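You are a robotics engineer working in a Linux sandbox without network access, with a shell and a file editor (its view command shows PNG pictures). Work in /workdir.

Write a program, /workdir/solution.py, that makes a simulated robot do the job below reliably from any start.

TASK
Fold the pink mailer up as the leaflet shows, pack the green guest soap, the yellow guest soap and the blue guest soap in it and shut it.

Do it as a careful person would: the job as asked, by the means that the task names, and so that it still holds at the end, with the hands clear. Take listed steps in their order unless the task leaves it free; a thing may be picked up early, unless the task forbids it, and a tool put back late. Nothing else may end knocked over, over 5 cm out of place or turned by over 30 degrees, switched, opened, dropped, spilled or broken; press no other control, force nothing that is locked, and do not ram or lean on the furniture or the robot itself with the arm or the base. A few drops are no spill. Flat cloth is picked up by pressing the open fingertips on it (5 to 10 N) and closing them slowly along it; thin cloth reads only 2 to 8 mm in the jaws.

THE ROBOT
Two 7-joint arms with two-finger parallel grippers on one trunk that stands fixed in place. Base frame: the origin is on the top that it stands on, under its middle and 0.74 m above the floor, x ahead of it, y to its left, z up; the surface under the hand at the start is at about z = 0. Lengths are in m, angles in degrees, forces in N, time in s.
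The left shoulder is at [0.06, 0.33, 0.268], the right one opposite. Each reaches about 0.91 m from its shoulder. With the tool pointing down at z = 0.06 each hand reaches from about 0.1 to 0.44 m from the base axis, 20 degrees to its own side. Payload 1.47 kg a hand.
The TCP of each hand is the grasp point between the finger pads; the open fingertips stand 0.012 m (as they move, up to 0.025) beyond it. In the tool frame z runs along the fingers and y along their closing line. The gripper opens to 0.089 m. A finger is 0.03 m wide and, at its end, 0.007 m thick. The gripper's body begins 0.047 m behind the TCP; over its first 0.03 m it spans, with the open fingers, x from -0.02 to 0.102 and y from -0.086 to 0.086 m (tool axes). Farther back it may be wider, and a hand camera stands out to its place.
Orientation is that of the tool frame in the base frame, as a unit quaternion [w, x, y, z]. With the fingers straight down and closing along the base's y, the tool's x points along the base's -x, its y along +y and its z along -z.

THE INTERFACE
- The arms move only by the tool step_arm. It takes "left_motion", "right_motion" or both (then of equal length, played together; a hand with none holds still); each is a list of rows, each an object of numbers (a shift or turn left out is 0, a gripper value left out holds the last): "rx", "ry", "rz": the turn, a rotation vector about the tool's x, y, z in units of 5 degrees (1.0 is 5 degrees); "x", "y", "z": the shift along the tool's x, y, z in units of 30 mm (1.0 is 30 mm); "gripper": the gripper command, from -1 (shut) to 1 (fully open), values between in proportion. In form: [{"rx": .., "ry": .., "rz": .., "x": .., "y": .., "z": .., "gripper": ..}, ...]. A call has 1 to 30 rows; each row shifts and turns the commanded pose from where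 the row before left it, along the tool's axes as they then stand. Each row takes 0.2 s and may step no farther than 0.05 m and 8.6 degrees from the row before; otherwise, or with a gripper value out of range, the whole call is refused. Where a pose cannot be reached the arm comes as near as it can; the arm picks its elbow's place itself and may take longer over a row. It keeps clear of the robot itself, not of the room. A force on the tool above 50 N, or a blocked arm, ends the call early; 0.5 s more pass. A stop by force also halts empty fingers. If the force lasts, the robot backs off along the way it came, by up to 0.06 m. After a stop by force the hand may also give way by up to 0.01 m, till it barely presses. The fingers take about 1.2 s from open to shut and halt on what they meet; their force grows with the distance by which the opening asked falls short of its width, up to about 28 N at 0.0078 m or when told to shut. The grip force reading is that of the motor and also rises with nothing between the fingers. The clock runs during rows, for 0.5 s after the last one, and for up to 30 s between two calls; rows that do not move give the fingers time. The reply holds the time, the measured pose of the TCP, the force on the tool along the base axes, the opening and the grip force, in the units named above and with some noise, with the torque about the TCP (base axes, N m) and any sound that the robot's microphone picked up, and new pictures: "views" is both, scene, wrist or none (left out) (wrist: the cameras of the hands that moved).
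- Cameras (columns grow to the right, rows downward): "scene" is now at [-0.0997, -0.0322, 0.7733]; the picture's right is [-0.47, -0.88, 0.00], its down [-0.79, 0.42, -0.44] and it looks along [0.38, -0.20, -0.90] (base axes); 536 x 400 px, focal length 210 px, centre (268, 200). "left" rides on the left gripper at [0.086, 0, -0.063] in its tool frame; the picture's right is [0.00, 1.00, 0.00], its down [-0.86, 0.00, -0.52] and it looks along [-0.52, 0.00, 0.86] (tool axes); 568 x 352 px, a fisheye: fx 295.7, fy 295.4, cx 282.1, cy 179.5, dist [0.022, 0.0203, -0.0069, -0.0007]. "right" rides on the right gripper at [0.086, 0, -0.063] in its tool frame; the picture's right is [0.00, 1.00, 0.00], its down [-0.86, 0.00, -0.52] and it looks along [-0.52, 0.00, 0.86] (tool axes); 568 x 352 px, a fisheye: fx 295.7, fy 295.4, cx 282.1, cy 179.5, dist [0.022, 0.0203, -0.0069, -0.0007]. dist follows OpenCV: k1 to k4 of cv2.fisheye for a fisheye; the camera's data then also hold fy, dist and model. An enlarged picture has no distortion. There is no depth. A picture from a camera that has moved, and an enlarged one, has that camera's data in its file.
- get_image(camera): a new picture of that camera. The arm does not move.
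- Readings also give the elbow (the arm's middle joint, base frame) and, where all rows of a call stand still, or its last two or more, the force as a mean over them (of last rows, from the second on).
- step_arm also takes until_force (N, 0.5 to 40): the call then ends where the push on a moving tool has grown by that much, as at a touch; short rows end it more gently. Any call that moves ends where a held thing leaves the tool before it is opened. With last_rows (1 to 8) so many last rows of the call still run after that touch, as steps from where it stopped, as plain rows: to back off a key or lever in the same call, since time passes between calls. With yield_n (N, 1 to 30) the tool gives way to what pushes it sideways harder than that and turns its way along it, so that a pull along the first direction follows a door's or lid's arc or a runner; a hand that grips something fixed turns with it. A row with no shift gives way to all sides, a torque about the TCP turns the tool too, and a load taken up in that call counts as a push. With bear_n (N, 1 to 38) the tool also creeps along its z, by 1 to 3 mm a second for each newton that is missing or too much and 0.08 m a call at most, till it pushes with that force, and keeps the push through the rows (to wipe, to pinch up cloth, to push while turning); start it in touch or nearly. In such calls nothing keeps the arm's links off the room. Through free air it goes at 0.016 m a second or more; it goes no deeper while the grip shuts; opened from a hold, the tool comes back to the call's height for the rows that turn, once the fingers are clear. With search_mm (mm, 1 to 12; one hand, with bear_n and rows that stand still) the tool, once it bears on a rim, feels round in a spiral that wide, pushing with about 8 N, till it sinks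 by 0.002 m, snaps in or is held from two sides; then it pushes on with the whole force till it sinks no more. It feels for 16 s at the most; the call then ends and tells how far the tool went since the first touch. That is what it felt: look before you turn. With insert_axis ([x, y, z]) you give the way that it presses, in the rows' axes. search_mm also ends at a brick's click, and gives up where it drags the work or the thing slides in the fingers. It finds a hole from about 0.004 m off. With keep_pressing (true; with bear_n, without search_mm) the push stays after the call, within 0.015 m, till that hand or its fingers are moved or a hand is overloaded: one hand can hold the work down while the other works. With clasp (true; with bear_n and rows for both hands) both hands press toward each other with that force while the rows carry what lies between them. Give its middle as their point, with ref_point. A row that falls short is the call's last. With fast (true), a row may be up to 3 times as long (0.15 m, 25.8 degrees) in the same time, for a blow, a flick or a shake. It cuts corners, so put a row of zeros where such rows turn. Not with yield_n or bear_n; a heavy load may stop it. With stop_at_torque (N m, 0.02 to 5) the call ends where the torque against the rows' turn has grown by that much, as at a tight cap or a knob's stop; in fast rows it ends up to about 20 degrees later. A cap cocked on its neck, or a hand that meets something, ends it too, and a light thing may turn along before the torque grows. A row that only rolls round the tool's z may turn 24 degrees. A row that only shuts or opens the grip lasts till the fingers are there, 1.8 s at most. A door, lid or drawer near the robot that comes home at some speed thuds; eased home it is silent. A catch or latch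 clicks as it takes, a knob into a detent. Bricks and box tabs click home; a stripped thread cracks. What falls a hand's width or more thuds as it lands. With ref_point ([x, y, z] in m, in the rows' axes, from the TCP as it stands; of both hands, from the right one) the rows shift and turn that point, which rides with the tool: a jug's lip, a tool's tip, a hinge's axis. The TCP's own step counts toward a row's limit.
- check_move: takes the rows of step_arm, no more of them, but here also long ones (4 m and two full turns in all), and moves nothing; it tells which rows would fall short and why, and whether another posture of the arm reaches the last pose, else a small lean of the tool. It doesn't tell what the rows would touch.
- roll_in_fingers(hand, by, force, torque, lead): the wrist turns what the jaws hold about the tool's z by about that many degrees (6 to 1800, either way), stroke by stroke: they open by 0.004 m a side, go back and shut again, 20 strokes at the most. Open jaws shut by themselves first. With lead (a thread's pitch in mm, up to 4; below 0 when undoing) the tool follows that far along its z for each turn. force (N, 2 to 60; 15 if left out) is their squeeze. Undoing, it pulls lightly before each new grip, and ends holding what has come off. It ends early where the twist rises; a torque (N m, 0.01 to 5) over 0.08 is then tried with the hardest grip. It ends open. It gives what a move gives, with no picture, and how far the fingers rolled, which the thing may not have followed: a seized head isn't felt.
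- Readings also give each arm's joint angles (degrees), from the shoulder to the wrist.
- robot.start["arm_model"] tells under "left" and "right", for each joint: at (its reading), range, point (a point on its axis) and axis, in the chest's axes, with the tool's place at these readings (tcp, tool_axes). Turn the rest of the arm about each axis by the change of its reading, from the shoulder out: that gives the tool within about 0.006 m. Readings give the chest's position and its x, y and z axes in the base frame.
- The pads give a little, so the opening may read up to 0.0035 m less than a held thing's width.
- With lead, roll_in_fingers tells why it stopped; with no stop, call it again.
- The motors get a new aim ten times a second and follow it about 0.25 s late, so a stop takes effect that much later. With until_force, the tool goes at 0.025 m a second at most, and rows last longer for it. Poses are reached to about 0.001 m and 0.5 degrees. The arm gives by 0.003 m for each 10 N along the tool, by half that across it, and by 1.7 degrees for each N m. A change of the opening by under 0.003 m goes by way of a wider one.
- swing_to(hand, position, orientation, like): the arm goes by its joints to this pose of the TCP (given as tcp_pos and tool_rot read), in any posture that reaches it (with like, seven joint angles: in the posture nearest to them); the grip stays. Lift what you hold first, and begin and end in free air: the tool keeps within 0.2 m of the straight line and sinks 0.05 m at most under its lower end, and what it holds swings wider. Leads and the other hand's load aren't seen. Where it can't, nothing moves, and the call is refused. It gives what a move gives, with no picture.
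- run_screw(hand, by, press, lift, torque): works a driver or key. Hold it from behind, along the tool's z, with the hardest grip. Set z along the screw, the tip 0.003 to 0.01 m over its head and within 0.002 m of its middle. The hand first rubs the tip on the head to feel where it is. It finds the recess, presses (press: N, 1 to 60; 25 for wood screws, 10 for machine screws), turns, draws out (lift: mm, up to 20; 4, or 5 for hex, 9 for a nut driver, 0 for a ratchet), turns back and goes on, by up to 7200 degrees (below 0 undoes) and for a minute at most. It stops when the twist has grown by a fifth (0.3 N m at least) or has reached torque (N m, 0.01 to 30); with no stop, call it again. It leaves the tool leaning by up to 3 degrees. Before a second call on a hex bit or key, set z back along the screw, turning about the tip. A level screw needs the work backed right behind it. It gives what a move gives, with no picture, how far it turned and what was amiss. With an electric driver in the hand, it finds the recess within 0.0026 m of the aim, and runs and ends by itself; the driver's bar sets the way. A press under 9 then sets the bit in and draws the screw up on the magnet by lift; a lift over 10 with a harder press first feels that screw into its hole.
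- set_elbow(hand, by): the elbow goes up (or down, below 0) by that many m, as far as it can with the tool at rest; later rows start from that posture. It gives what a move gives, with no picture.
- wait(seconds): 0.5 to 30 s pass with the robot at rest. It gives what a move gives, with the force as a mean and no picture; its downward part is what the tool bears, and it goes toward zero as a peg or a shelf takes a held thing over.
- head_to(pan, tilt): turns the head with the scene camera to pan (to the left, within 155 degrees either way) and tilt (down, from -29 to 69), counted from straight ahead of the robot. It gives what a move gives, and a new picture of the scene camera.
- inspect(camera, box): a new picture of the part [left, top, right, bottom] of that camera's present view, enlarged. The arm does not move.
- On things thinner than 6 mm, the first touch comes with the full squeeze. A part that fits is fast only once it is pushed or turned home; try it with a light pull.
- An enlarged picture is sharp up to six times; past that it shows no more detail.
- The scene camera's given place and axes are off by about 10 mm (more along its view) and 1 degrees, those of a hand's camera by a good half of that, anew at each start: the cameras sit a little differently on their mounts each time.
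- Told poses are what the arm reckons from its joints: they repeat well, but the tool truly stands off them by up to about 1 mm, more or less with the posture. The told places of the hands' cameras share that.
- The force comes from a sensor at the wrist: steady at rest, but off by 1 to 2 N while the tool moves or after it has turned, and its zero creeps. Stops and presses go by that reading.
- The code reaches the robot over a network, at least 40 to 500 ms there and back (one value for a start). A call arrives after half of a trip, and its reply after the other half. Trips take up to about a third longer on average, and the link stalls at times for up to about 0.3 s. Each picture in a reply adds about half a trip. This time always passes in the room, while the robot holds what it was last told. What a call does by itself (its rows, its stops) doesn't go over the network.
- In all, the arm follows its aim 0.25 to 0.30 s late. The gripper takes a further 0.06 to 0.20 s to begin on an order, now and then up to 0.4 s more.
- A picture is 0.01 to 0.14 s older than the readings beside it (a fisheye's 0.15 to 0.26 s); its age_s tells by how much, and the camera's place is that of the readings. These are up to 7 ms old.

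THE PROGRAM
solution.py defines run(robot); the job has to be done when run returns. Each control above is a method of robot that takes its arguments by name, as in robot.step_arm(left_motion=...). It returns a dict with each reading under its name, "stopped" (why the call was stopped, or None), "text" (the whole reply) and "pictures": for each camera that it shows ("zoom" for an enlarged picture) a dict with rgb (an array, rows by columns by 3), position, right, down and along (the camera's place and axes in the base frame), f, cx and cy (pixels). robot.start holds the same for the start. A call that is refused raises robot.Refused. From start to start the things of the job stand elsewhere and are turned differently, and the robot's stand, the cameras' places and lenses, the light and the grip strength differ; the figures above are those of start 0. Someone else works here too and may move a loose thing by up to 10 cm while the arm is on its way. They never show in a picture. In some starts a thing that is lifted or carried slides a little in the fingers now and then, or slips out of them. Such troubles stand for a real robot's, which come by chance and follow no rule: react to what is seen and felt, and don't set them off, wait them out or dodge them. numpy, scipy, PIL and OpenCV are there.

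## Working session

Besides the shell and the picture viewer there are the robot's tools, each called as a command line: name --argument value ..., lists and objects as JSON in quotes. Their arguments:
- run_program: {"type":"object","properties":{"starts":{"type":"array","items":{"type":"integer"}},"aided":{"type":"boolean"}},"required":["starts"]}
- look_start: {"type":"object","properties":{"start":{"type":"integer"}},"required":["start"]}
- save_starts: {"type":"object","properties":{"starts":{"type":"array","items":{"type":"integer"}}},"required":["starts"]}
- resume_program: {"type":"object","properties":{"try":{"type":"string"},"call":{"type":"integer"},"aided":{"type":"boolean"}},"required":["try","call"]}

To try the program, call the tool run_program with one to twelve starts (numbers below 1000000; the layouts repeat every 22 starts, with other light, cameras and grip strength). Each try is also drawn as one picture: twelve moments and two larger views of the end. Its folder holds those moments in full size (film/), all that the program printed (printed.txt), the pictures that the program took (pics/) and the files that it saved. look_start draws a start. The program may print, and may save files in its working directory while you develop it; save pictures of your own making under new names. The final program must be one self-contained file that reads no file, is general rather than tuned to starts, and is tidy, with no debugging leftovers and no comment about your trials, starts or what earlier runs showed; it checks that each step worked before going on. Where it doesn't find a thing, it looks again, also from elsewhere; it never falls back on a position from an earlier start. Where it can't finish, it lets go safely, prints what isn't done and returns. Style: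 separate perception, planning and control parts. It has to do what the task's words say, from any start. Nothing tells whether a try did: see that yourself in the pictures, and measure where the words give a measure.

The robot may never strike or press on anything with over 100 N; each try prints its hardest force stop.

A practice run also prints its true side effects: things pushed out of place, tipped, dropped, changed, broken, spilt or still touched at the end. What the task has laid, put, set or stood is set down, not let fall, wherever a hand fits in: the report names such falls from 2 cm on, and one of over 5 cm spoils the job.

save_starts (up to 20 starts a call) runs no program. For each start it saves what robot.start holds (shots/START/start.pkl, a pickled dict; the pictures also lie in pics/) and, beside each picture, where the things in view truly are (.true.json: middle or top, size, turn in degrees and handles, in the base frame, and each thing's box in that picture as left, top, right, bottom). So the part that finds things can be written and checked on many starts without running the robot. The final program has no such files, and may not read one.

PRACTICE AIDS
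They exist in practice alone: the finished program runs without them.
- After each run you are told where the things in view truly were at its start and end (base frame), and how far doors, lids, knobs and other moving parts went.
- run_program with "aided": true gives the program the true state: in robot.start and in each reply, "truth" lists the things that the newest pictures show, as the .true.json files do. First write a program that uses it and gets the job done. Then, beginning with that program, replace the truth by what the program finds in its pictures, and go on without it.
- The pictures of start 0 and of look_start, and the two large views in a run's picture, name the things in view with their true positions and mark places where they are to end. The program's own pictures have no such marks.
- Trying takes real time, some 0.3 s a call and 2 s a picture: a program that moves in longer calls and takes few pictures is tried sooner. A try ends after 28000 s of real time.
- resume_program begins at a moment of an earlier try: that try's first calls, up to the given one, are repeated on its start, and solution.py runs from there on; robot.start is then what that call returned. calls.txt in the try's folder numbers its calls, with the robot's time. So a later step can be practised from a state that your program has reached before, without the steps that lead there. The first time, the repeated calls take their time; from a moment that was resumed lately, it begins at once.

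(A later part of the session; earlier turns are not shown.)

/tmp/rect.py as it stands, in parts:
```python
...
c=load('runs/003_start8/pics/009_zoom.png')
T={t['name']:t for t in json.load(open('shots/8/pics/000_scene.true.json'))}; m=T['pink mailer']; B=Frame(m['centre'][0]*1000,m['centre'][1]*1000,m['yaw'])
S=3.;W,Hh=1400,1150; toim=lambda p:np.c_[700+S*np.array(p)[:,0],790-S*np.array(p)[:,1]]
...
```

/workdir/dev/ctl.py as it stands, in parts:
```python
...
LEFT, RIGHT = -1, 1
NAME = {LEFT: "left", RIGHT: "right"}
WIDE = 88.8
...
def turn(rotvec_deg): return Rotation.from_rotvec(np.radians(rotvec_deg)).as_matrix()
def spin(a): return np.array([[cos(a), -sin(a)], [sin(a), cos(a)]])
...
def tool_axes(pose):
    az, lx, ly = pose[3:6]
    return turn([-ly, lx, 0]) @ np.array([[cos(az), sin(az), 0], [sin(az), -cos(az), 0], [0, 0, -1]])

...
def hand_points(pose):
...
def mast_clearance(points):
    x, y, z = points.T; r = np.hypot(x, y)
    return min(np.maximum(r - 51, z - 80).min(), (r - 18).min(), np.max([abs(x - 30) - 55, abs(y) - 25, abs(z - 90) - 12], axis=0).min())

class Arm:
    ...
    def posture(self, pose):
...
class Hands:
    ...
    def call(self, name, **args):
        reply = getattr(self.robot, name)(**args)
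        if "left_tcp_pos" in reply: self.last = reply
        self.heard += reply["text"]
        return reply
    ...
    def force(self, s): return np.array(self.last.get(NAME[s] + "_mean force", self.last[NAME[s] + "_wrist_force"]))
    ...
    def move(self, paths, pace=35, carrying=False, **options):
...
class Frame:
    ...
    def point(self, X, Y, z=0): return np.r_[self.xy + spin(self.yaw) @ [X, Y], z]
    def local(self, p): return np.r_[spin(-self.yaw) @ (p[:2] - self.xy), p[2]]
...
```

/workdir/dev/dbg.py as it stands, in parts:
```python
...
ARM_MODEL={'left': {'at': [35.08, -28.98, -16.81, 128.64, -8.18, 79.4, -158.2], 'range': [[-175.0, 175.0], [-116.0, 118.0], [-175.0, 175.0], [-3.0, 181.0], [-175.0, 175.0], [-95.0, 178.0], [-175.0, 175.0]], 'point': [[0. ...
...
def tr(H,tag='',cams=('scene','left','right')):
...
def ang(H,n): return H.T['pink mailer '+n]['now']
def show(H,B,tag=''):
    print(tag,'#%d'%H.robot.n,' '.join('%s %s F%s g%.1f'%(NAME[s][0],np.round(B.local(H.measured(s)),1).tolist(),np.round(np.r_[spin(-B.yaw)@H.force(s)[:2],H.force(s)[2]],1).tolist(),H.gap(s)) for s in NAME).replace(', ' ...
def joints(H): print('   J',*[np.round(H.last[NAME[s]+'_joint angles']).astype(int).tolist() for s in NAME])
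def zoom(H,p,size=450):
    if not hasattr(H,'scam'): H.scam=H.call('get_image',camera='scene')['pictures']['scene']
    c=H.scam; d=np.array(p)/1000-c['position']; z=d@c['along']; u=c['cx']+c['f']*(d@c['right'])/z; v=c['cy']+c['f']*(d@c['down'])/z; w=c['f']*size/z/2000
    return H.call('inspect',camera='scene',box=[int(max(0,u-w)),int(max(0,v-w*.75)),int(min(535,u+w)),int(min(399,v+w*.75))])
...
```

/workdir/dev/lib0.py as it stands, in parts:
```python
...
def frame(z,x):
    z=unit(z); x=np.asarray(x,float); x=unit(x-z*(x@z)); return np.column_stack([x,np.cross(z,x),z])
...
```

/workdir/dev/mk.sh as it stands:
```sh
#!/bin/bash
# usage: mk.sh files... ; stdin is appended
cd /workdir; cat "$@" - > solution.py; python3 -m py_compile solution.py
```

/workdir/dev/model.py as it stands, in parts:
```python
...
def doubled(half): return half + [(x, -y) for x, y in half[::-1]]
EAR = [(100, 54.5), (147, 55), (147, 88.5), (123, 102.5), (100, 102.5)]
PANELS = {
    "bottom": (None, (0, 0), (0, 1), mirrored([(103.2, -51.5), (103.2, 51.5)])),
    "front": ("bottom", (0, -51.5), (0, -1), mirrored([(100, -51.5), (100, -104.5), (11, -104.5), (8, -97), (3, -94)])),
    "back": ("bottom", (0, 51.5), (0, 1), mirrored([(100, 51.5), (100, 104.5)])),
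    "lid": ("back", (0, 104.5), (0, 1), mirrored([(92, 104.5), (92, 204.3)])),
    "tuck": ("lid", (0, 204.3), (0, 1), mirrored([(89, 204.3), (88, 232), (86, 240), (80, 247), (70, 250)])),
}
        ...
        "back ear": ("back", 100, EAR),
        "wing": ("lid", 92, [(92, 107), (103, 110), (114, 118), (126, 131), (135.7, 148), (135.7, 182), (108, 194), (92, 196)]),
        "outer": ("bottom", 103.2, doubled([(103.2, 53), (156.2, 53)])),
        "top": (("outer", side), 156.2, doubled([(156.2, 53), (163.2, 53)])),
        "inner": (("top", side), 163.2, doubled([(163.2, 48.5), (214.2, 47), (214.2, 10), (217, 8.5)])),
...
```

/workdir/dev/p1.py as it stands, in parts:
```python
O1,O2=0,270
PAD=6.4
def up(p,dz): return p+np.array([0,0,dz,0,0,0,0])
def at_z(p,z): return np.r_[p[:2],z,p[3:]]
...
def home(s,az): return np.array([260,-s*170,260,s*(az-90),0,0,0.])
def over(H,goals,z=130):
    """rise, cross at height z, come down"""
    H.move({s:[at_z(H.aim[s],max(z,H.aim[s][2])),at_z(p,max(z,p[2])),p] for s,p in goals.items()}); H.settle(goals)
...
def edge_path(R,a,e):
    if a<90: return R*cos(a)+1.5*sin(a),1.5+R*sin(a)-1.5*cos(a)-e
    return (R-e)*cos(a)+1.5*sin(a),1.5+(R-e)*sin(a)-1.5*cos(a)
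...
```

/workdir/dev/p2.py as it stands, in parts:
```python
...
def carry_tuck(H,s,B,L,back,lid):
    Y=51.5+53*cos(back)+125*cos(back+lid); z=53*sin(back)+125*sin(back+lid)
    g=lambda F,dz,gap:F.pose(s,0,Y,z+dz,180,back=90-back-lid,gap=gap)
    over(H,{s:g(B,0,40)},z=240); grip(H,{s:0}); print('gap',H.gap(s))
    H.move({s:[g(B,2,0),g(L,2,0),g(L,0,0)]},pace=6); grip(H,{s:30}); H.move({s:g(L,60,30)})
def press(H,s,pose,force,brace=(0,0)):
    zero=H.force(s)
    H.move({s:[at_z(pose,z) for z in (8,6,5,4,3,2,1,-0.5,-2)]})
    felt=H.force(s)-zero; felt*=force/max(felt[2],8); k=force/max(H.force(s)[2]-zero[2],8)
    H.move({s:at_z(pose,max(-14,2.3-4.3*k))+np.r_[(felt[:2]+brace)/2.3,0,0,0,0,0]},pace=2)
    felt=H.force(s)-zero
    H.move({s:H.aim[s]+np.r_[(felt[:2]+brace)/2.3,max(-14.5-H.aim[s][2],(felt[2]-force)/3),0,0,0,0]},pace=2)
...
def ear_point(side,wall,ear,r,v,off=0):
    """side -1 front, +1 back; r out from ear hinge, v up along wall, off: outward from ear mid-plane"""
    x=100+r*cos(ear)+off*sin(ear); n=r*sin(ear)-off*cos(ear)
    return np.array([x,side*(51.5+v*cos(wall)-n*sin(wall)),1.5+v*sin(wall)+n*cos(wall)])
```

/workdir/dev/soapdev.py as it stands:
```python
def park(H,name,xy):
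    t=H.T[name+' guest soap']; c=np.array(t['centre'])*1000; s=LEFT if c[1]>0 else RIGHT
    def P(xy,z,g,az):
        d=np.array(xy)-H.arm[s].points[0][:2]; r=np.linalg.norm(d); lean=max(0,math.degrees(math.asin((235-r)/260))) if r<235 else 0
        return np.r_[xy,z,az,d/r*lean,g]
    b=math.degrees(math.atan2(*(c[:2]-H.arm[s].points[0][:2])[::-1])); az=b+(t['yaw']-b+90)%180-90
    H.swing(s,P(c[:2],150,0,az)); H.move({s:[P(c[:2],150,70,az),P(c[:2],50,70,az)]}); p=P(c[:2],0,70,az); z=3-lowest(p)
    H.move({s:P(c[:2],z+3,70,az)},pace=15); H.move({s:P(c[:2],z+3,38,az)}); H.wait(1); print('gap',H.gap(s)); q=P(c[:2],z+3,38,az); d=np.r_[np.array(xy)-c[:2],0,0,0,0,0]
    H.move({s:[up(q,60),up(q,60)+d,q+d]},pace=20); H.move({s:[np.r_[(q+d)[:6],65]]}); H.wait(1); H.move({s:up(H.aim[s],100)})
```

View /workdir/pics/m1.png

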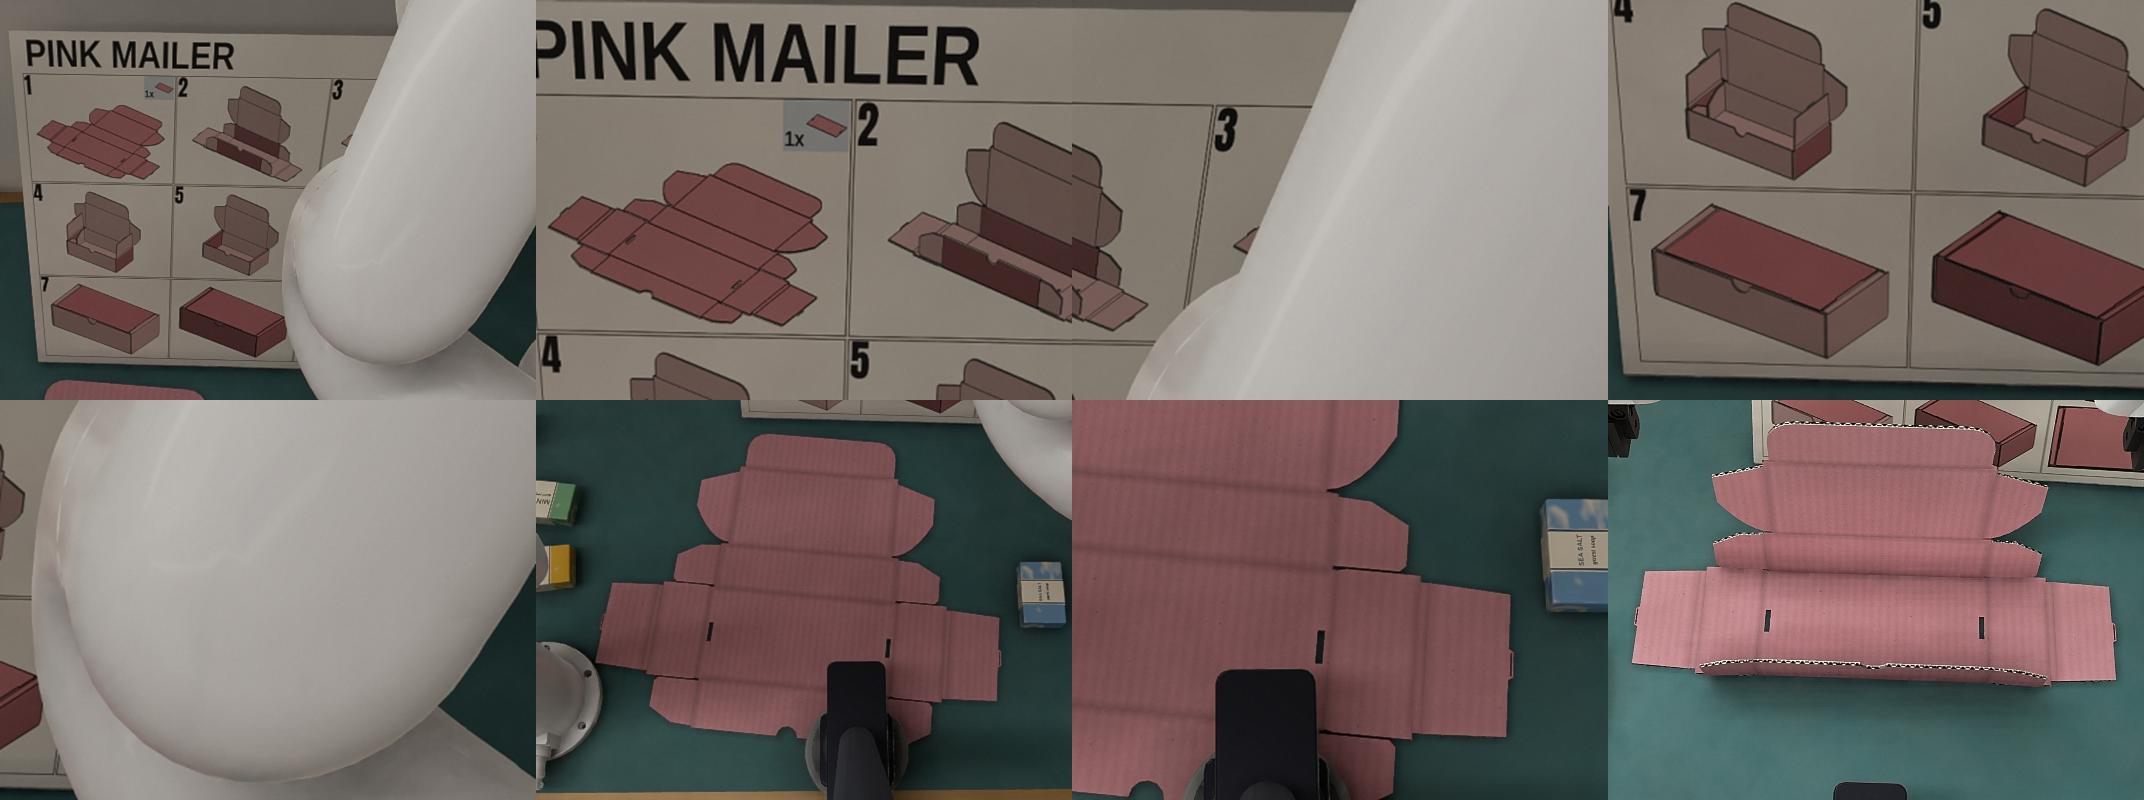

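```bash
cd /workdir && sed -i "s/000_scene.true.json'))}/000_scene.true.json'))['things']}/" /tmp/rect.py && rm pics/m1.png && python3 /tmp/rect.py
```

```text
[  5.57003734  -0.39392038  19.88377311  -2.82481785  13.15590193
 -14.84673426   5.83928493 -13.22866327] 0.44575766606516254
```

View /workdir/pics/m1.png

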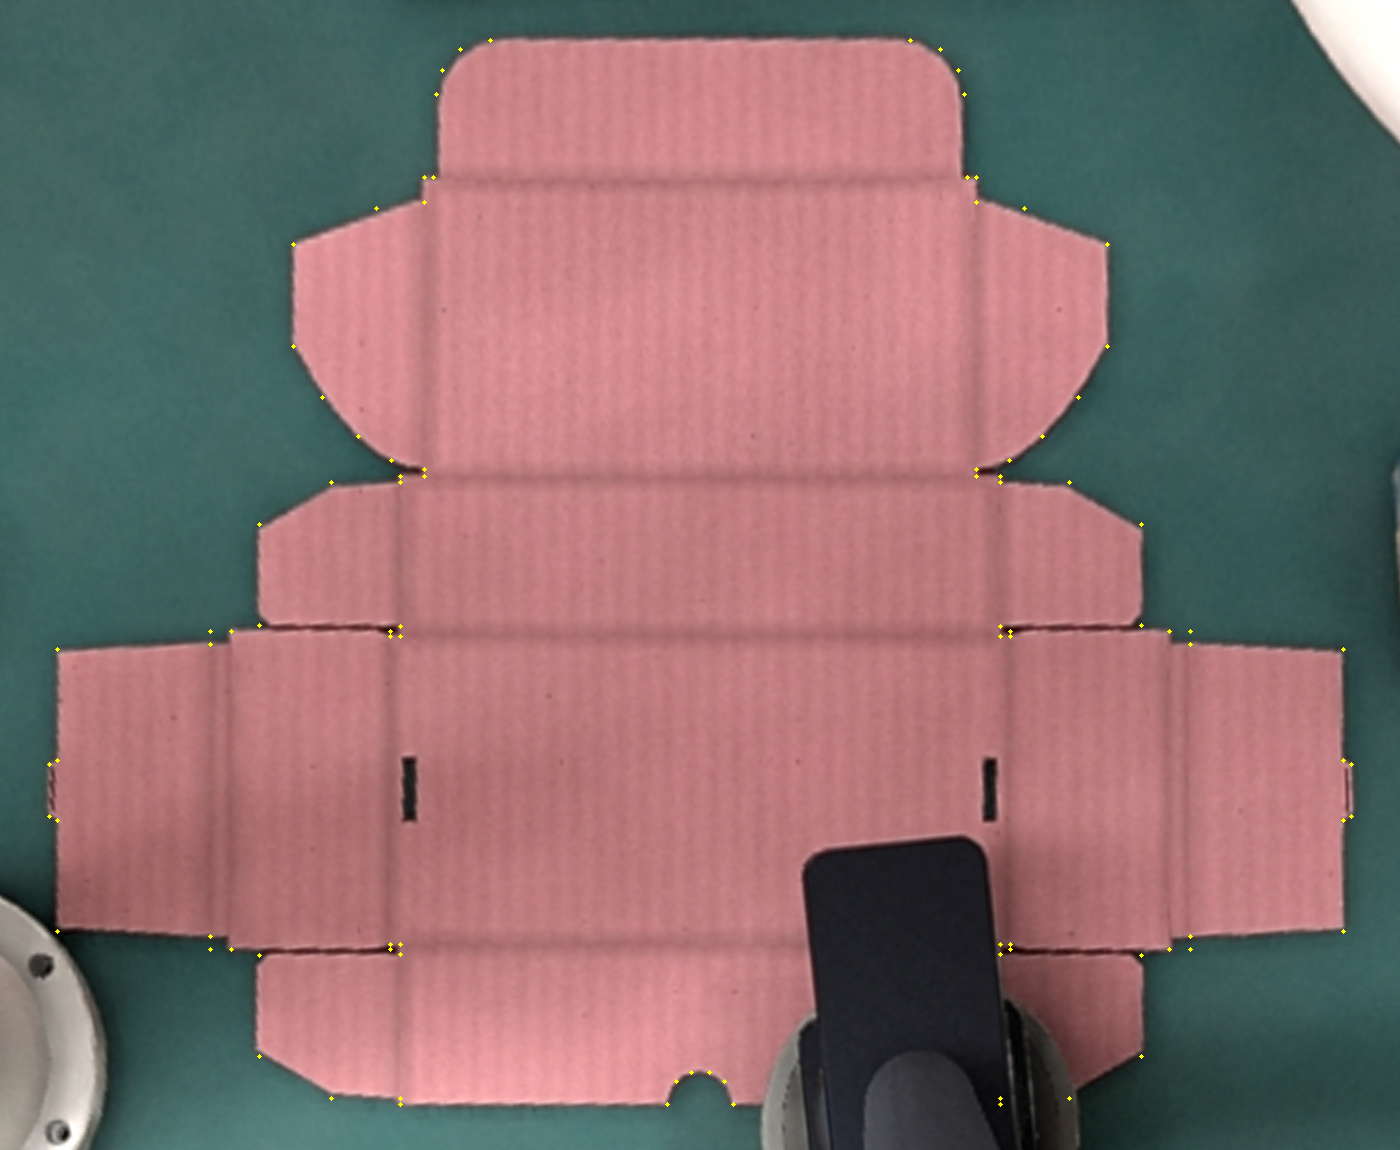

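```bash
cd /workdir && python3 - <<'EOF'
s=open('dev/model.py').read()
s=s.replace("[(100, 54.5), (147, 55), (147, 88.5), (123, 102.5), (100, 102.5)]","[(100, 54.7), (143.5, 54.7), (147, 58), (147, 87.8), (123, 100.7), (100, 102.7)]")
s=s.replace("[(89, 204.3), (88, 232), (86, 240), (80, 247), (70, 250)]","[(87.5, 204.3), (86.7, 232), (84.5, 240), (78.5, 247), (69, 250)]")
s=s.replace("(135.7, 182), (108, 194), (92, 196)]","(135.7, 182), (92, 197)]").replace("doubled([(156.2, 53), (163.2, 53)])","doubled([(156.2, 48.7), (163.2, 48.5)])")
s+='''
def panel_frames(angles):
    """For each panel, the turn and shift that take its flat (X, Y, 0) into the box frame."""
    frames = {None: (np.eye(3), np.array([0, 0, 1.5]))}
    for name, (parent, crease, out, _) in PANELS.items():
        R, t = frames[parent]
        fold, crease = turn(np.array([out[1], -out[0], 0]) * angles.get(name, 0)), np.r_[crease, 0]
        frames[name] = R @ fold, t + R @ (crease - fold @ crease)
    return frames

def panel_gaps(points, angles):
    """How near the points (box frame) come to each panel."""
    frames, gaps = panel_frames(angles), {}
    for name, (*_, outline) in PANELS.items():
        R, t = frames[name]
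        flat = (points - t) @ R
        a = np.array(outline, float); side = np.roll(a, -1, 0) - a
        to = flat[:, None, :2] - a
        along = np.clip((to * side).sum(2) / (side * side).sum(1), 0, 1)
        edge = np.linalg.norm(to - along[..., None] * side, axis=2).min(1)
        cross = side[:, 0] * to[..., 1] - side[:, 1] * to[..., 0]
        inside = (((to[..., 1] < 0) != (to[..., 1] < side[:, 1])) & (cross * side[:, 1] > 0)).sum(1) % 2 == 1
        gaps[name] = np.hypot(np.where(inside, 0, edge), np.maximum(abs(flat[:, 2]) - 1.5, 0)).min()
    return gaps
'''
open('dev/model.py','w').write(s)
EOF
cat > dev/off.py <<'EOF'
# offline helpers: exec after ctl, dbg, model
ARM={s:Arm(ARM_MODEL[NAME[s]],np.array([0,0,0.2679])) for s in NAME}
def check(B,s,poses,angles,limit=8,skip=()):
    for p,A in zip(poses,angles):
        P=hand_points(p); L=np.c_[(P[:,:2]-B.xy)@spin(B.yaw),P[:,2]]; g=panel_gaps(L,A); q,ok=ARM[s].posture(p)
        print(np.round(B.local(p)).astype(int),np.round(p[3:6]).astype(int),' '.join('%s%s:%.0f'%((k,'',v) if isinstance(k,str) else (k[0],'+' if k[1]==s else '-',v)) for k,v in g.items() if v<limit and k not in skip),'| J',np.round(q[[0,3,4,5,6]]).astype(int),'' if ok else 'NO IK','mast %.0f'%mast_clearance(P) if mast_clearance(P)<15 else '')
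EOF
cat > dev/p3.py <<'EOF'
def finger_on(B,s,point,normal,az,out=0,back=0,gap=0):
    """pose whose fingertips touch the plane through point (own-side box axes) from the side of the normal"""
    pose=B.pose(s,*point,az,out,back,gap); n=np.r_[spin(B.yaw)@[s*normal[0],normal[1]],normal[2]]; R=tool_axes(pose)
    pose[:3]+=n*(15*abs(n@R[:,0])+(gap/2+PAD)*abs(n@R[:,1]))
    return pose
def ear_pose(B,s,side,wall,a,off=0):
    p=ear_point(side,wall,a,np.interp(a,[0,60,150],[42,38,36]),np.interp(a,[0,90],[20,24]),1.5+off); n=ear_point(side,wall,a,0,0,1)-ear_point(side,wall,a,0,0,0)
    if side<0: return finger_on(B,s,p,n,O2,np.interp(a,[0,30,90,150],[0,14,24,12]),np.interp(a,[0,30,150],[-12,-12,-4]))
    return finger_on(B,s,p,n,O2,np.interp(a,[0,60,110,150],[48,48,40,35]),np.interp(a,[0,30,90,150],[10,10,0,-14]))
EOF
cat > /tmp/o.py <<'EOF'
for f in 'ctl dbg model p1 p2 p3 off'.split(): exec(open('dev/%s.py'%f).read())
B=Frame(248,0,-90); aa=[0,15,30,45,60,90,120,140,158]
for side,n,w in ((-1,'front ear',81),(1,'back ear',78)):
    check(B,RIGHT,[ear_pose(B,RIGHT,side,w,a) for a in aa],[{'front':81,'back':78,'lid':8,(n,1):a} for a in aa],12)
EOF
python3 /tmp/o.py
```

```text
[142 -71  19] [180 -12   0] front ear+:0 | J [ 64 179 -26  26 -94] NO IK 
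[144 -61  21] [180 -12  -7] front ear+:0 | J [  60  179  -18   28 -107] NO IK 
[143 -50  23] [180 -12 -14] front ear+:0 | J [  55  179   -3   80 -124] NO IK 
[139 -39  26] [180 -11 -16] front ear+:0 | J [  51  179    4   78 -130] NO IK 
[131 -29  28] [180 -10 -19] front ear+:0 | J [  48  179   10   75 -134] NO IK 
[108 -18  31] [180  -8 -24] front ear+:0 | J [  83  179   53   -6 -173] NO IK 
[ 94 -17  31] [180  -6 -18] front ear+:0 | J [  62  178   43    5 -161]  
[ 83 -19  31] [180  -5 -14] front ear+:0 | J [  58  175   21    9 -143]  
[ 73 -26  30] [180  -4 -12] front ear+:0 | J [  59  173   14   11 -135]  
[142  72  18] [180  10 -48] back ear+:0 | J [   3  155   70   53 -173] NO IK 
[144  62  20] [180  10 -48] back ear+:0 | J [   6  157   70   53 -173] NO IK 
[143  50  24] [180  10 -48] back ear+:0 | J [  91  166   -7   22 -173] NO IK 
[138  39  27] [180   8 -48] back ear+:1 | J [  88  170   -4   18 -173] NO IK 
[130  30  29] [180   5 -48] back ear+:3 | J [  87  174   -1   13 -173] NO IK 
[106  20  33] [180   0 -43] back ear+:0 | J [  93  179   11   -1 -173] NO IK 
[92 20 33] [180  -7 -39] back ear+:0 | J [ 106  179   17  -18 -173] NO IK 
[81 23 32] [180 -12 -36] back ear+:0 wing+:11 | J [ 121  179   23  -31 -173] NO IK 
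[72 30 31] [180 -14 -35] back:11 back ear+:0 wing+:7 | J [ 131  179   26  -37 -173] NO IK 
```

```bash
cd /workdir && cat > /tmp/o.py <<'EOF'
for f in 'ctl dbg model p1 p2 p3 off'.split(): exec(open('dev/%s.py'%f).read())
B=Frame(248,70,-90); s=RIGHT
for a in (0,30,60,90,120,158):
    A={'front':81,'back':78,'lid':8,('back ear',1):a,('front ear',1):0}; R=[]
    for az in (0,30,200,225,250,270):
        for out in (0,15,30,40,50):
            for back in (-40,-30,-20,-10,0,10):
                p=ear_point(1,78,a,np.interp(a,[0,60,150],[40,38,36]),np.interp(a,[0,90],[22,24]),1.5); n=ear_point(1,78,a,0,0,1)-ear_point(1,78,a,0,0,0)
                pose=finger_on(B,s,p,n,az,out,back); P=hand_points(pose); L=np.c_[(P[:,:2]-B.xy)@spin(B.yaw),P[:,2]]
                g=panel_gaps(L,A); g.pop(('back ear',1)); m=min(g.values())
                tilt=-math.degrees(math.asin(np.r_[spin(B.yaw)@n[:2],n[2]]@tool_axes(pose)[:,2]))
                if m>7 and tilt>-16:
                    q,ok=ARM[s].posture(pose)
                    if ok and q[3]<168 and abs(q[6])<165: R.append((math.hypot(out,back),az,out,back,round(m),int(q[3]),int(q[6])))
    R.sort(); print(a,[[r[1:] for r in R if r[1]==az][:2] for az in (0,30,200,225,250,270)])
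EOF
python3 /tmp/o.py
```

```text
0 [[(0, 30, 0, 10, 157, 52), (0, 30, 10, 11, 153, 64)], [(30, 30, 0, 14, 156, 22), (30, 30, 10, 12, 152, 34)], [(200, 30, 0, 10, 157, -147), (200, 40, 0, 11, 160, -155)], [(225, 15, 10, 8, 149, -129), (225, 30, 10, 19, 151, -160)], [], []]
30 [[(0, 30, 0, 14, 160, 53), (0, 30, 10, 12, 156, 65)], [(30, 30, 0, 12, 160, 23), (30, 30, 10, 13, 155, 35)], [(200, 30, 0, 13, 160, -146), (200, 30, 10, 11, 155, -134)], [(225, 30, 10, 9, 155, -159)], [], []]
60 [[(0, 30, 0, 14, 162, 55), (0, 30, 10, 9, 158, 67)], [(30, 0, -20, 8, 160, 161), (30, 40, 0, 10, 166, 19)], [(200, 40, 0, 14, 166, -151), (200, 40, 10, 16, 159, -151)], [(225, 0, -20, 10, 160, -33)], [(250, 0, -10, 7, 159, -87), (250, 0, -20, 21, 160, -58)], [(270, 0, -20, 22, 160, -78)]]
90 [[(0, 50, 0, 16, 165, 28), (0, 50, 10, 15, 162, 43)], [(30, 0, -20, 20, 159, 162)], [(200, 0, -20, 18, 159, -7), (200, 0, -30, 11, 158, 15)], [(225, 0, -10, 8, 157, -59), (225, 0, -20, 23, 158, -32)], [(250, 0, -10, 12, 156, -84), (250, 0, -20, 24, 158, -57)], [(270, 0, -10, 13, 156, -104), (270, 15, -10, 13, 167, -130)]]
120 [[(0, 15, -10, 7, 166, 145)], [(30, 0, -10, 7, 153, 137), (30, 0, -20, 22, 155, 163)], [(200, 0, -10, 8, 154, -32), (200, 0, -20, 20, 155, -6)], [(225, 0, -10, 9, 153, -57), (225, 15, -10, 8, 165, -79)], [(250, 0, -10, 11, 152, -82), (250, 15, -10, 10, 164, -104)], [(270, 0, -10, 14, 153, -102), (270, 15, -10, 13, 165, -124)]]
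158 [[], [(30, 50, -30, 8, 167, 115)], [(200, 0, -30, 11, 149, 14), (200, 50, -30, 8, 167, -54)], [(225, 0, -20, 9, 149, -32), (225, 15, -20, 9, 153, 0)], [(250, 0, -20, 12, 150, -57), (250, 15, -20, 11, 153, -24)], [(270, 0, -20, 14, 150, -77), (270, 15, -20, 12, 154, -44)]]
```

```bash
cd /workdir && python3 - <<'EOF'
s=open('dev/p3.py').read(); s=s[:s.index('def ear_pose')]+'''def ear_pose(B,s,side,wall,a,off=0):
    p=ear_point(side,wall,a,np.interp(a,[0,60,150],[38,36,36]),np.interp(a,[0,90],[22,22]),1.5+off); n=ear_point(side,wall,a,0,0,1)-ear_point(side,wall,a,0,0,0)
    if side<0: return finger_on(B,s,p,n,O2)
    at=[0,40,60,75,95,158]
    return finger_on(B,s,p,n,np.interp(a,at,[210,210,222,240,260,265]),np.interp(a,at,[33,35,25,10,0,0]),np.interp(a,at,[8,5,-12,-20,-18,-22]))
def ear(H,B,s,side,wall,top=158):
    g=lambda a,off=0:ear_pose(B,s,side,wall,a,off)
    entry=g(0,8); away=np.r_[-tool_axes(entry)[:,2]*70,0,0,0,0]
    over(H,{s:entry+away},z=220); H.move({s:entry}); joints(H)
    H.move({s:[g(a) for a in np.r_[0:top:7,top]]}); show(H,B,'ear'); tr(H,cams=('scene',NAME[s])); joints(H)
    H.move({s:[g(a) for a in np.r_[top:95:-12]]+[g(95,12),up(g(95,12),40)]})
'''
open('dev/p3.py','w').write(s)
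EOF
cat > /tmp/o.py <<'EOF'
for f in 'ctl dbg model p1 p2 p3 off'.split(): exec(open('dev/%s.py'%f).read())
B=Frame(248,70,-90); aa=[0,40,50,60,68,75,90,120,140,158]
for side,n,w in ((-1,'front ear',81),(1,'back ear',78)):
    check(B,RIGHT,[ear_pose(B,RIGHT,side,w,a,8*(a==0)) for a in aa[::2-side]],[{'front':81,'back':78,'lid':8,('front ear',1):90,(n,1):a} for a in aa[::2-side]],14)
EOF
python3 /tmp/o.py
```

```text
[138 -79  19] [180   0   0] front ear+:4 | J [  67  166    0   26 -113]  
[131 -31  27] [180   0   0] front ear+:0 | J [  60  161    0   28 -120]  
[108 -19  29] [180   0   0] front ear+:0 | J [  60  156    0   29 -120]  
[ 73 -25  28] [180   0   0] front:14 front ear+:0 | J [  64  150    0   29 -116]  
[138  79  18] [120   8 -33] back ear+:6 wing+:0 | J [  32  152   71   34 -153]  
[139  46  25] [120   5 -35] back ear+:0 outer+:13 top+:13 | J [  36  159   82   31 -159]  
[136  39  27] [126  -3 -30] back ear+:0 wing+:5 | J [ 122  167   61   -9 -146]  
[133  34  28] [132 -12 -25] back ear+:0 wing+:2 | J [115 176   2 -18 -94]  
[130  30  29] [142 -16 -17] back ear+:0 wing+:10 | J [  64  172   38  -12 -116]  
[125  26  29] [150 -20 -10] back ear+:0 | J [ 45 163 -74   7 -32]  
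[112  21  31] [165 -18  -3] front ear+:13 back ear+:0 | J [ 56 160 -48  19 -64]  
[92 20 31] [172 -20   0] front ear+:9 back ear+:0 | J [ 60 155 -46  24 -69]  
[82 23 30] [174 -21   0] back ear+:0 | J [ 61 153 -49  25 -68]  
[72 29 29] [175 -22   0] back:13 back ear+:0 | J [ 61 150 -51  25 -67]  
```

```bash
cd /workdir && python3 - <<'EOF'
s=open('dev/p3.py').read(); s=s[:s.index('def ear_pose')]+'''def ear_pose(B,s,side,wall,a,off=0,r=36,az=O2,out=0,back=0):
    p=ear_point(side,wall,a,r,22,1.5+off); n=ear_point(side,wall,a,0,0,1)-ear_point(side,wall,a,0,0,0)
    return finger_on(B,s,p,n,az,out,back)
def back_ear_path(B,s,wall,top=158):
    g=lambda a,off=0:ear_pose(B,s,1,wall,a,off,42,210,38,8)
    f=lambda a,off=0:ear_pose(B,s,1,wall,a,off,np.interp(a,[35,90],[50,36]),O2,0,np.interp(a,[35,90,158],[-22,-18,-22]))
    away=np.r_[-tool_axes(g(0))[:,2]*50,0,0,0,0]
    return ([(g(0,7)+away,0),(g(0,7),0)]+[(g(a),a) for a in range(0,73,8)],
      [(g(72,8),60),(B.pose(s,165,5,40,210,35,8),37),(B.pose(s,165,5,60,225,10,5),37),(B.pose(s,165,5,60,250,0,0),37),(B.pose(s,165,15,40,O2,0,-22),37),(f(35,8),37)],
      [(f(a),a) for a in np.r_[37:top:7,top]],[(f(a),a) for a in np.r_[top:95:-12]]+[(f(92,12),90),(B.pose(s,125,0,90,O2,0,-15),90)])
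def front_ear_path(B,s,wall,top=158):
    g=lambda a,off=0:ear_pose(B,s,-1,wall,a,off)
    return [(up(g(0,8),70),0),(g(0,8),0)]+[(g(a),a) for a in np.r_[0:top:7,top]],[(g(a),a) for a in np.r_[top:95:-12]]+[(g(92,12),90),(B.pose(s,125,-15,90,O2),90)]
def play(H,B,s,parts):
    for P in parts: H.move({s:[p for p,_ in P]}); show(H,B,'ear'); tr(H,cams=('scene',NAME[s])); joints(H)
'''
open('dev/p3.py','w').write(s)
EOF
cat > /tmp/o.py <<'EOF'
for f in 'ctl dbg model p1 p2 p3 off'.split(): exec(open('dev/%s.py'%f).read())
B=Frame(248,70,-90); P=back_ear_path(B,RIGHT,78); P=P[0][:2]+P[0][2::3]+P[1]+P[2][:6:2]
check(B,RIGHT,[p for p,a in P],[{'front':81,'back':78,'lid':8,('back ear',1):a} for p,a in P],14)
EOF
python3 /tmp/o.py
dev/mk.sh dev/ctl.py dev/dbg.py dev/p1.py dev/p2.py dev/p3.py dev/soapdev.py <<'EOF'
def main(H):
    B=tr(H); bw,fw=ang(H,'back wall') if 'pink mailer back wall' in H.T else 78,81
    carry_tuck(H,LEFT,B,Frame(262,65,-90),bw,8); B=tr(H)
    hold=B.pose(LEFT,85,0,12,O2,gap=WIDE); P=back_ear_path(B,RIGHT,bw)
    over(H,{LEFT:hold},z=240); over(H,{RIGHT:P[0][0][0]},z=240); press(H,LEFT,hold,20)
    play(H,B,RIGHT,P); play(H,B,RIGHT,front_ear_path(B,RIGHT,fw))
    H.move({RIGHT:[at_z(H.aim[RIGHT],240),home(RIGHT,O2)]}); tr(H); zoom(H,B.point(50,0,50),350)
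EOF
```

```text
[173  84  57] [120   8 -38]  | J [  21  156   64   43 -154]  
[142  78  18] [120   8 -38] back ear+:5 wing+:6 | J [  28  153   77   38 -162]  
[142  71  20] [120   8 -38] back ear+:0 wing+:9 | J [  29  154   78   38 -162]  
[145  55  23] [120   8 -38] back ear+:0 outer+:11 top+:12 inner+:14 | J [  30  157   78   38 -162]  
[140  36  27] [120   8 -38] back ear+:0 | J [  33  160   81   36 -161]  
[127  21  30] [120   8 -38] back ear+:0 wing+:2 | J [  37  161   84   35 -160]  
[134  24  30] [120   8 -38] back ear+:0 wing+:7 | J [  36  162   83   35 -160]  
[165   5  40] [120   8 -35]  | J [  34  168   73   35 -152]  
[165   5  60] [135   5 -10]  | J [  46  164   20   33 -106]  
[165   5  60] [160   0   0]  | J [  51  161    0   36 -109]  
[165  15  40] [180 -22   0]  | J [ 54 168 -52  23 -78]  
[154  47  25] [180 -22   0] back ear+:5 wing+:13 | J [ 48 162 -61  19 -74]  
[149  39  27] [180 -22   0] back ear+:1 | J [ 50 162 -59  20 -74]  
[140  30  29] [180 -21   0] back ear+:2 | J [ 53 162 -54  21 -76]  
[129  24  30] [180 -20   0] back ear+:0 | J [ 55 161 -50  21 -78]  
```

```bash
cd /workdir && for f in dev/p3.py solution.py; do sed -i 's/range(0,73,8)/range(0,65,8)/; s/(g(72,8),60)/(g(64,8),60)/; s/(f(35,8),37)/(f(32,7),37)/; s/np.r_\[37:top:7,top\]/np.r_[32:top:7,top]/' $f; done
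```

```text
(no output)
```

resume_program --try "042_start16" --call 177 --aided true

```text
start 16: the program ran to its end; ended at 360 s after 42 calls; force stops 0; side effects: mailer is still touched; mailer left side is still touched; picture: runs/043_start16/film.png
truly, at the start (base frame, m): pink mailer middle [0.143, -0.045, 0.002], turned -88.0 degrees; green guest soap middle [0.342, 0.171, 0.01], turned -135.0 degrees; pink mailer inside top [0.147, -0.045, 0.003], turned -88.0 degrees; yellow guest soap middle [0.182, 0.256, 0.01], turned 6.0 degrees; blue guest soap middle [0.217, -0.326, 0.01], turned 120.0 degrees; mailer leaflet middle [0.503, -0.093, 0.133], turned -92.0 degrees; coffee soap bar middle [0.378, 0.33, 0.029], turned -92.0 degrees; pink mailer right lid wing middle [0.303, -0.15, 0.002], turned to 0.0 degrees (shut 90.0, open 0.0); pink mailer left lid wing middle [0.294, 0.072, 0.002], turned to 0.0 degrees (shut 90.0, open 0.0); pink mailer right back ear middle [0.225, -0.164, 0.002], turned to 0.0 degrees (shut 90.0, open 0.0); pink mailer tuck flap middle [0.371, -0.036, 0.002], turned to -0.0 degrees (shut 90.0, open 0.0); pink mailer lid middle [0.298, -0.039, 0.002], turned to -0.0 degrees (shut 90.0, open 0.0); pink mailer back wall middle [0.222, -0.042, 0.002], turned to -0.0 degrees (shut 90.0, open 0.0); pink mailer left back ear middle [0.215, 0.08, 0.002], turned to 0.0 degrees (shut 90.0, open 0.0); pink mailer right outer wall middle [0.149, -0.175, 0.002], turned to -0.0 degrees (shut 90.0, open 0.0); pink mailer right wall top middle [0.15, -0.205, 0.002], turned to 0.0 degrees (shut 90.0, open 0.0)
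truly, at the end (base frame, m): pink mailer middle [0.261, 0.066, 0.002], turned -90.0 degrees; green guest soap middle [0.251, 0.5, 0.01], turned -135.0 degrees; pink mailer inside top [0.265, 0.066, 0.003], turned -90.0 degrees; yellow guest soap middle [0.176, 0.282, 0.01], turned 31.0 degrees; blue guest soap middle [0.217, -0.326, 0.01], turned 120.0 degrees; pink mailer left outer wall middle [0.261, 0.196, 0.002], turned to -0.0 degrees (shut 90.0, open 0.0); pink mailer left front ear middle [0.202, 0.188, 0.025], turned to -2.8 degrees (shut 90.0, open 0.0); pink mailer left back ear middle [0.324, 0.188, 0.024], turned to -1.1 degrees (shut 90.0, open 0.0); pink mailer left wall top middle [0.261, 0.225, 0.002], turned to 0.3 degrees (shut 90.0, open 0.0); pink mailer left inner wall middle [0.262, 0.254, 0.002], turned to -0.0 degrees (shut 90.0, open 0.0); pink mailer front wall middle [0.203, 0.066, 0.027], turned to 73.9 degrees (shut 90.0, open 0.0); pink mailer back wall middle [0.324, 0.066, 0.026], turned to 64.2 degrees (shut 90.0, open 0.0); pink mailer left lid wing middle [0.352, 0.177, 0.097], turned to -0.5 degrees (shut 90.0, open 0.0); pink mailer lid middle [0.352, 0.066, 0.097], turned to 7.5 degrees (shut 90.0, open 0.0); pink mailer right front ear middle [0.224, -0.036, 0.032], turned to 84.3 degrees (shut 90.0, open 0.0); pink mailer right back ear middle [0.304, -0.038, 0.034], turned to 81.1 degrees (shut 90.0, open 0.0)
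truly, parts that move: pink mailer right lid wing turns from 90 (shut) to 0 (open) degrees: 0 at the start, 0 to 0 on the way, 0 at the end; pink mailer left lid wing turns from 90 (shut) to 0 (open) degrees: 0 at the start, -0.5 to 0 on the way, -0.5 at the end; pink mailer right back ear turns from 90 (shut) to 0 (open) degrees: 0 at the start, -1.2 to 150.4 on the way, 81.1 at the end; pink mailer tuck flap turns from 90 (shut) to 0 (open) degrees: -0 at the start, -0 to 0.7 on the way, 0.7 at the end; pink mailer lid turns from 90 (shut) to 0 (open) degrees: -0 at the start, -0 to 7.7 on the way, 7.5 at the end; pink mailer back wall turns from 90 (shut) to 0 (open) degrees: -0 at the start, -0 to 82.6 on the way, 64.2 at the end; pink mailer left back ear turns from 90 (shut) to 0 (open) degrees: 0 at the start, -1.2 to 0 on the way, -1.1 at the end; pink mailer right outer wall turns from 90 (shut) to 0 (open) degrees: -0 at the start, -0 to 0.1 on the way, 0.1 at the end
   T  #3 ([0.248, 0.0, 0.002], -90.0, 0) L=8 LFE=-3 RFE=-3
gap 2.7
   T  #12 ([0.261, 0.066, 0.002], -90.0, 0) BW=77 FW=81 L=8 RFE=-3
ear #19 l [-84.8,0.3,2.1] F[0.2,-3.4,21.0] g89.1 r [130.9,24.9,30.0] F[1.1,0.6,0.5] g0.0
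   T  #21 ([0.261, 0.066, 0.002], -90.0, 0) BW=83 LFE=-3 RBE=64 RFE=-3
   J [49, -7, -9, 170, -4, 17, -136] [48, -3, -15, 160, 80, 36, -160]
ear #22 l [-85.2,0.2,2.4] F[-0.6,-4.0,22.8] g89.1 r [154.0,48.1,24.4] F[1.8,-0.4,0.6] g0.0
   T  #24 ([0.261, 0.066, 0.002], -90.0, 0) FW=81 LFE=-3 RBE=34 RFE=-3
   J [49, -7, -9, 170, -4, 17, -136] [-1, -9, 49, 163, -50, 13, -84]
ear #25 l [-85.2,0.3,2.4] F[-0.8,-3.3,21.3] g89.1 r [71.5,28.3,29.4] F[1.2,0.3,0.4] g0.0
   T  #27 ([0.261, 0.066, 0.002], -90.0, 0) BW=70 FW=81 LFE=-3 RBE=150 RFE=-3
   J [49, -7, -9, 170, -4, 17, -136] [9, 5, 50, 149, -55, 27, -70]
ear #28 l [-85.1,0.6,2.4] F[-0.9,-2.1,20.2] g89.1 r [123.9,-0.1,90.4] F[-0.1,0.3,-0.2] g0.0
   T  #30 ([0.261, 0.066, 0.002], -90.0, 0) BW=64 FW=81 LFE=-3 RBE=81 RFE=-3
   J [49, -7, -9, 170, -4, 17, -136] [32, -23, 31, 161, -2, 32, -116]
ear #31 l [-85.1,0.6,2.3] F[-0.8,-2.2,20.7] g89.7 r [72.3,-25.7,28.4] F[0.3,0.8,0.2] g0.0
   T  #33 ([0.261, 0.066, 0.002], -90.0, 0) BW=64 FW=75 LFE=-3 RBE=81 RFE=155
   J [49, -7, -9, 170, -4, 16, -136] [38, 1, 24, 150, 0, 29, -118]
ear #34 l [-85.1,0.7,2.3] F[-1.1,-1.9,21.0] g89.7 r [124.3,-15.0,90.9] F[-0.0,0.5,0.0] g0.0
   T  #36 ([0.261, 0.066, 0.002], -90.0, 0) BW=64 FW=74 LFE=-3 RBE=81 RFE=84
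   J [49, -7, -9, 170, -4, 16, -136] [35, -18, 21, 155, 10, 43, -132]
   T  #40 ([0.261, 0.066, 0.002], -90.0, 0) BW=64 FW=74 L=8 LFE=-3 RBE=81 RFE=84
```

```bash
cd /workdir
dev/mk.sh dev/ctl.py dev/dbg.py dev/p1.py dev/p2.py dev/p3.py <<'EOF'
def main(H):
    B=tr(H); h,l=RIGHT,LEFT
    hold=B.pose(h,38,12,12,O2,back=-6,gap=WIDE)
    hold=B.pose(h,45,18,12,O2,back=-8,gap=WIDE)
    def tip(a,e,dY=0):
        d,z=edge_path(53,a,e); return B.pose(l,70,-51.5-d-15+dY,z,O2)
    over(H,{h:hold,l:tip(80,8,-6)},z=220)
    press(H,h,hold,30,spin(B.yaw)@[0,-5])
    def fw(): r=H.call('get_image',camera='left'); return [(t['name'][12:],t['now']) for t in r['truth'] if 'front' in t['name']]
    for top,wait in ((146,0),(146,15),(153,0),(160,0),(160,15),(167,0)):
        H.move({l:[tip(a,8,2) for a in np.r_[80:top:7,top]]})
        if wait: H.wait(wait)
        F=H.force(l); a1=fw()
        H.move({l:[tip(a,8) for a in np.r_[top:70:-12]]}); print(top,wait,F,a1,fw())
EOF
```

```text
(no output)
```

resume_program --try "042_start16" --call 177 --aided true

```text
start 16: the program ran to its end; ended at 376 s after 35 calls; force stops 0; side effects: mailer is still touched; picture: runs/044_start16/film.png
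truly, at the start (base frame, m): pink mailer middle [0.143, -0.045, 0.002], turned -88.0 degrees; green guest soap middle [0.342, 0.171, 0.01], turned -135.0 degrees; pink mailer inside top [0.147, -0.045, 0.003], turned -88.0 degrees; yellow guest soap middle [0.182, 0.256, 0.01], turned 6.0 degrees; blue guest soap middle [0.217, -0.326, 0.01], turned 120.0 degrees; mailer leaflet middle [0.503, -0.093, 0.133], turned -92.0 degrees; coffee soap bar middle [0.378, 0.33, 0.029], turned -92.0 degrees; pink mailer right lid wing middle [0.303, -0.15, 0.002], turned to 0.0 degrees (shut 90.0, open 0.0); pink mailer left lid wing middle [0.294, 0.072, 0.002], turned to 0.0 degrees (shut 90.0, open 0.0); pink mailer right back ear middle [0.225, -0.164, 0.002], turned to 0.0 degrees (shut 90.0, open 0.0); pink mailer tuck flap middle [0.371, -0.036, 0.002], turned to -0.0 degrees (shut 90.0, open 0.0); pink mailer lid middle [0.298, -0.039, 0.002], turned to -0.0 degrees (shut 90.0, open 0.0); pink mailer back wall middle [0.222, -0.042, 0.002], turned to -0.0 degrees (shut 90.0, open 0.0); pink mailer left back ear middle [0.215, 0.08, 0.002], turned to 0.0 degrees (shut 90.0, open 0.0); pink mailer right outer wall middle [0.149, -0.175, 0.002], turned to -0.0 degrees (shut 90.0, open 0.0); pink mailer right wall top middle [0.15, -0.205, 0.002], turned to 0.0 degrees (shut 90.0, open 0.0)
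truly, at the end (base frame, m): pink mailer middle [0.249, 0.001, 0.002], turned -91.0 degrees; green guest soap middle [0.251, 0.5, 0.01], turned -135.0 degrees; yellow guest soap middle [0.18, 0.265, 0.01], turned 9.0 degrees; blue guest soap middle [0.217, -0.326, 0.01], turned 120.0 degrees; pink mailer back wall middle [0.306, -0.001, 0.028], turned to 77.8 degrees (shut 90.0, open 0.0); pink mailer left front ear middle [0.187, 0.119, 0.028], turned to -41.9 degrees (shut 90.0, open 0.0); pink mailer front wall middle [0.2, 0.002, 0.028], turned to 95.5 degrees (shut 90.0, open 0.0); pink mailer right back ear middle [0.303, -0.123, 0.026], turned to -1.1 degrees (shut 90.0, open 0.0); pink mailer right outer wall middle [0.246, -0.129, 0.002], turned to 0.2 degrees (shut 90.0, open 0.0); pink mailer right front ear middle [0.182, -0.114, 0.028], turned to -41.9 degrees (shut 90.0, open 0.0); pink mailer lid middle [0.315, -0.001, 0.103], turned to 7.6 degrees (shut 90.0, open 0.0); pink mailer right wall top middle [0.245, -0.159, 0.002], turned to -0.2 degrees (shut 90.0, open 0.0); pink mailer left outer wall middle [0.251, 0.131, 0.002], turned to 0.0 degrees (shut 90.0, open 0.0); pink mailer left wall top middle [0.252, 0.16, 0.002], turned to -0.0 degrees (shut 90.0, open 0.0); pink mailer right inner wall middle [0.244, -0.188, 0.002], turned to 0.2 degrees (shut 90.0, open 0.0); pink mailer left back ear middle [0.308, 0.122, 0.026], turned to -1.1 degrees (shut 90.0, open 0.0)
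truly, parts that move: pink mailer right lid wing turns from 90 (shut) to 0 (open) degrees: 0 at the start, 0 to 0 on the way, 0 at the end; pink mailer left lid wing turns from 90 (shut) to 0 (open) degrees: 0 at the start, -0.5 to 0 on the way, -0.5 at the end; pink mailer right back ear turns from 90 (shut) to 0 (open) degrees: 0 at the start, -1.2 to 0 on the way, -1.1 at the end; pink mailer tuck flap turns from 90 (shut) to 0 (open) degrees: -0 at the start, -0 to 0.6 on the way, 0.6 at the end; pink mailer lid turns from 90 (shut) to 0 (open) degrees: -0 at the start, -0 to 7.7 on the way, 7.6 at the end; pink mailer back wall turns from 90 (shut) to 0 (open) degrees: -0 at the start, -0 to 77.9 on the way, 77.8 at the end; pink mailer left back ear turns from 90 (shut) to 0 (open) degrees: 0 at the start, -1.2 to 0 on the way, -1.1 at the end; pink mailer right outer wall turns from 90 (shut) to 0 (open) degrees: -0 at the start, -0 to 0.2 on the way, 0.2 at the end
   T  #3 ([0.248, 0.0, 0.002], -90.0, 0) L=8 LFE=-3 RFE=-3
146 0 [-9.7  1.   9.1] [('left front ear', -20.8), ('front wall', 144.3), ('right front ear', -20.8)] [('left front ear', -7.0), ('front wall', 83.3), ('right front ear', -7.0)]
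146 15 [-5.9   0.8   5.81] [('left front ear', -23.8), ('front wall', 144.7), ('right front ear', -23.8)] [('left front ear', -10.5), ('front wall', 86.4), ('right front ear', -10.5)]
153 0 [-10.8   2.1  11.9] [('left front ear', -33.5), ('front wall', 148.7), ('right front ear', -33.5)] [('left front ear', -16.0), ('front wall', 87.7), ('right front ear', -16.0)]
160 0 [-9.3  2.6 12.8] [('left front ear', -62.2), ('front wall', 156.5), ('right front ear', -62.2)] [('left front ear', -31.0), ('front wall', 90.4), ('right front ear', -31.0)]
160 15 [-5.24  0.74  6.62] [('left front ear', -68.8), ('front wall', 157.9), ('right front ear', -68.8)] [('left front ear', -38.9), ('front wall', 94.6), ('right front ear', -38.9)]
167 0 [-10.    3.6  15.9] [('left front ear', -78.1), ('front wall', 161.0), ('right front ear', -78.1)] [('left front ear', -41.9), ('front wall', 95.5), ('right front ear', -41.9)]
```

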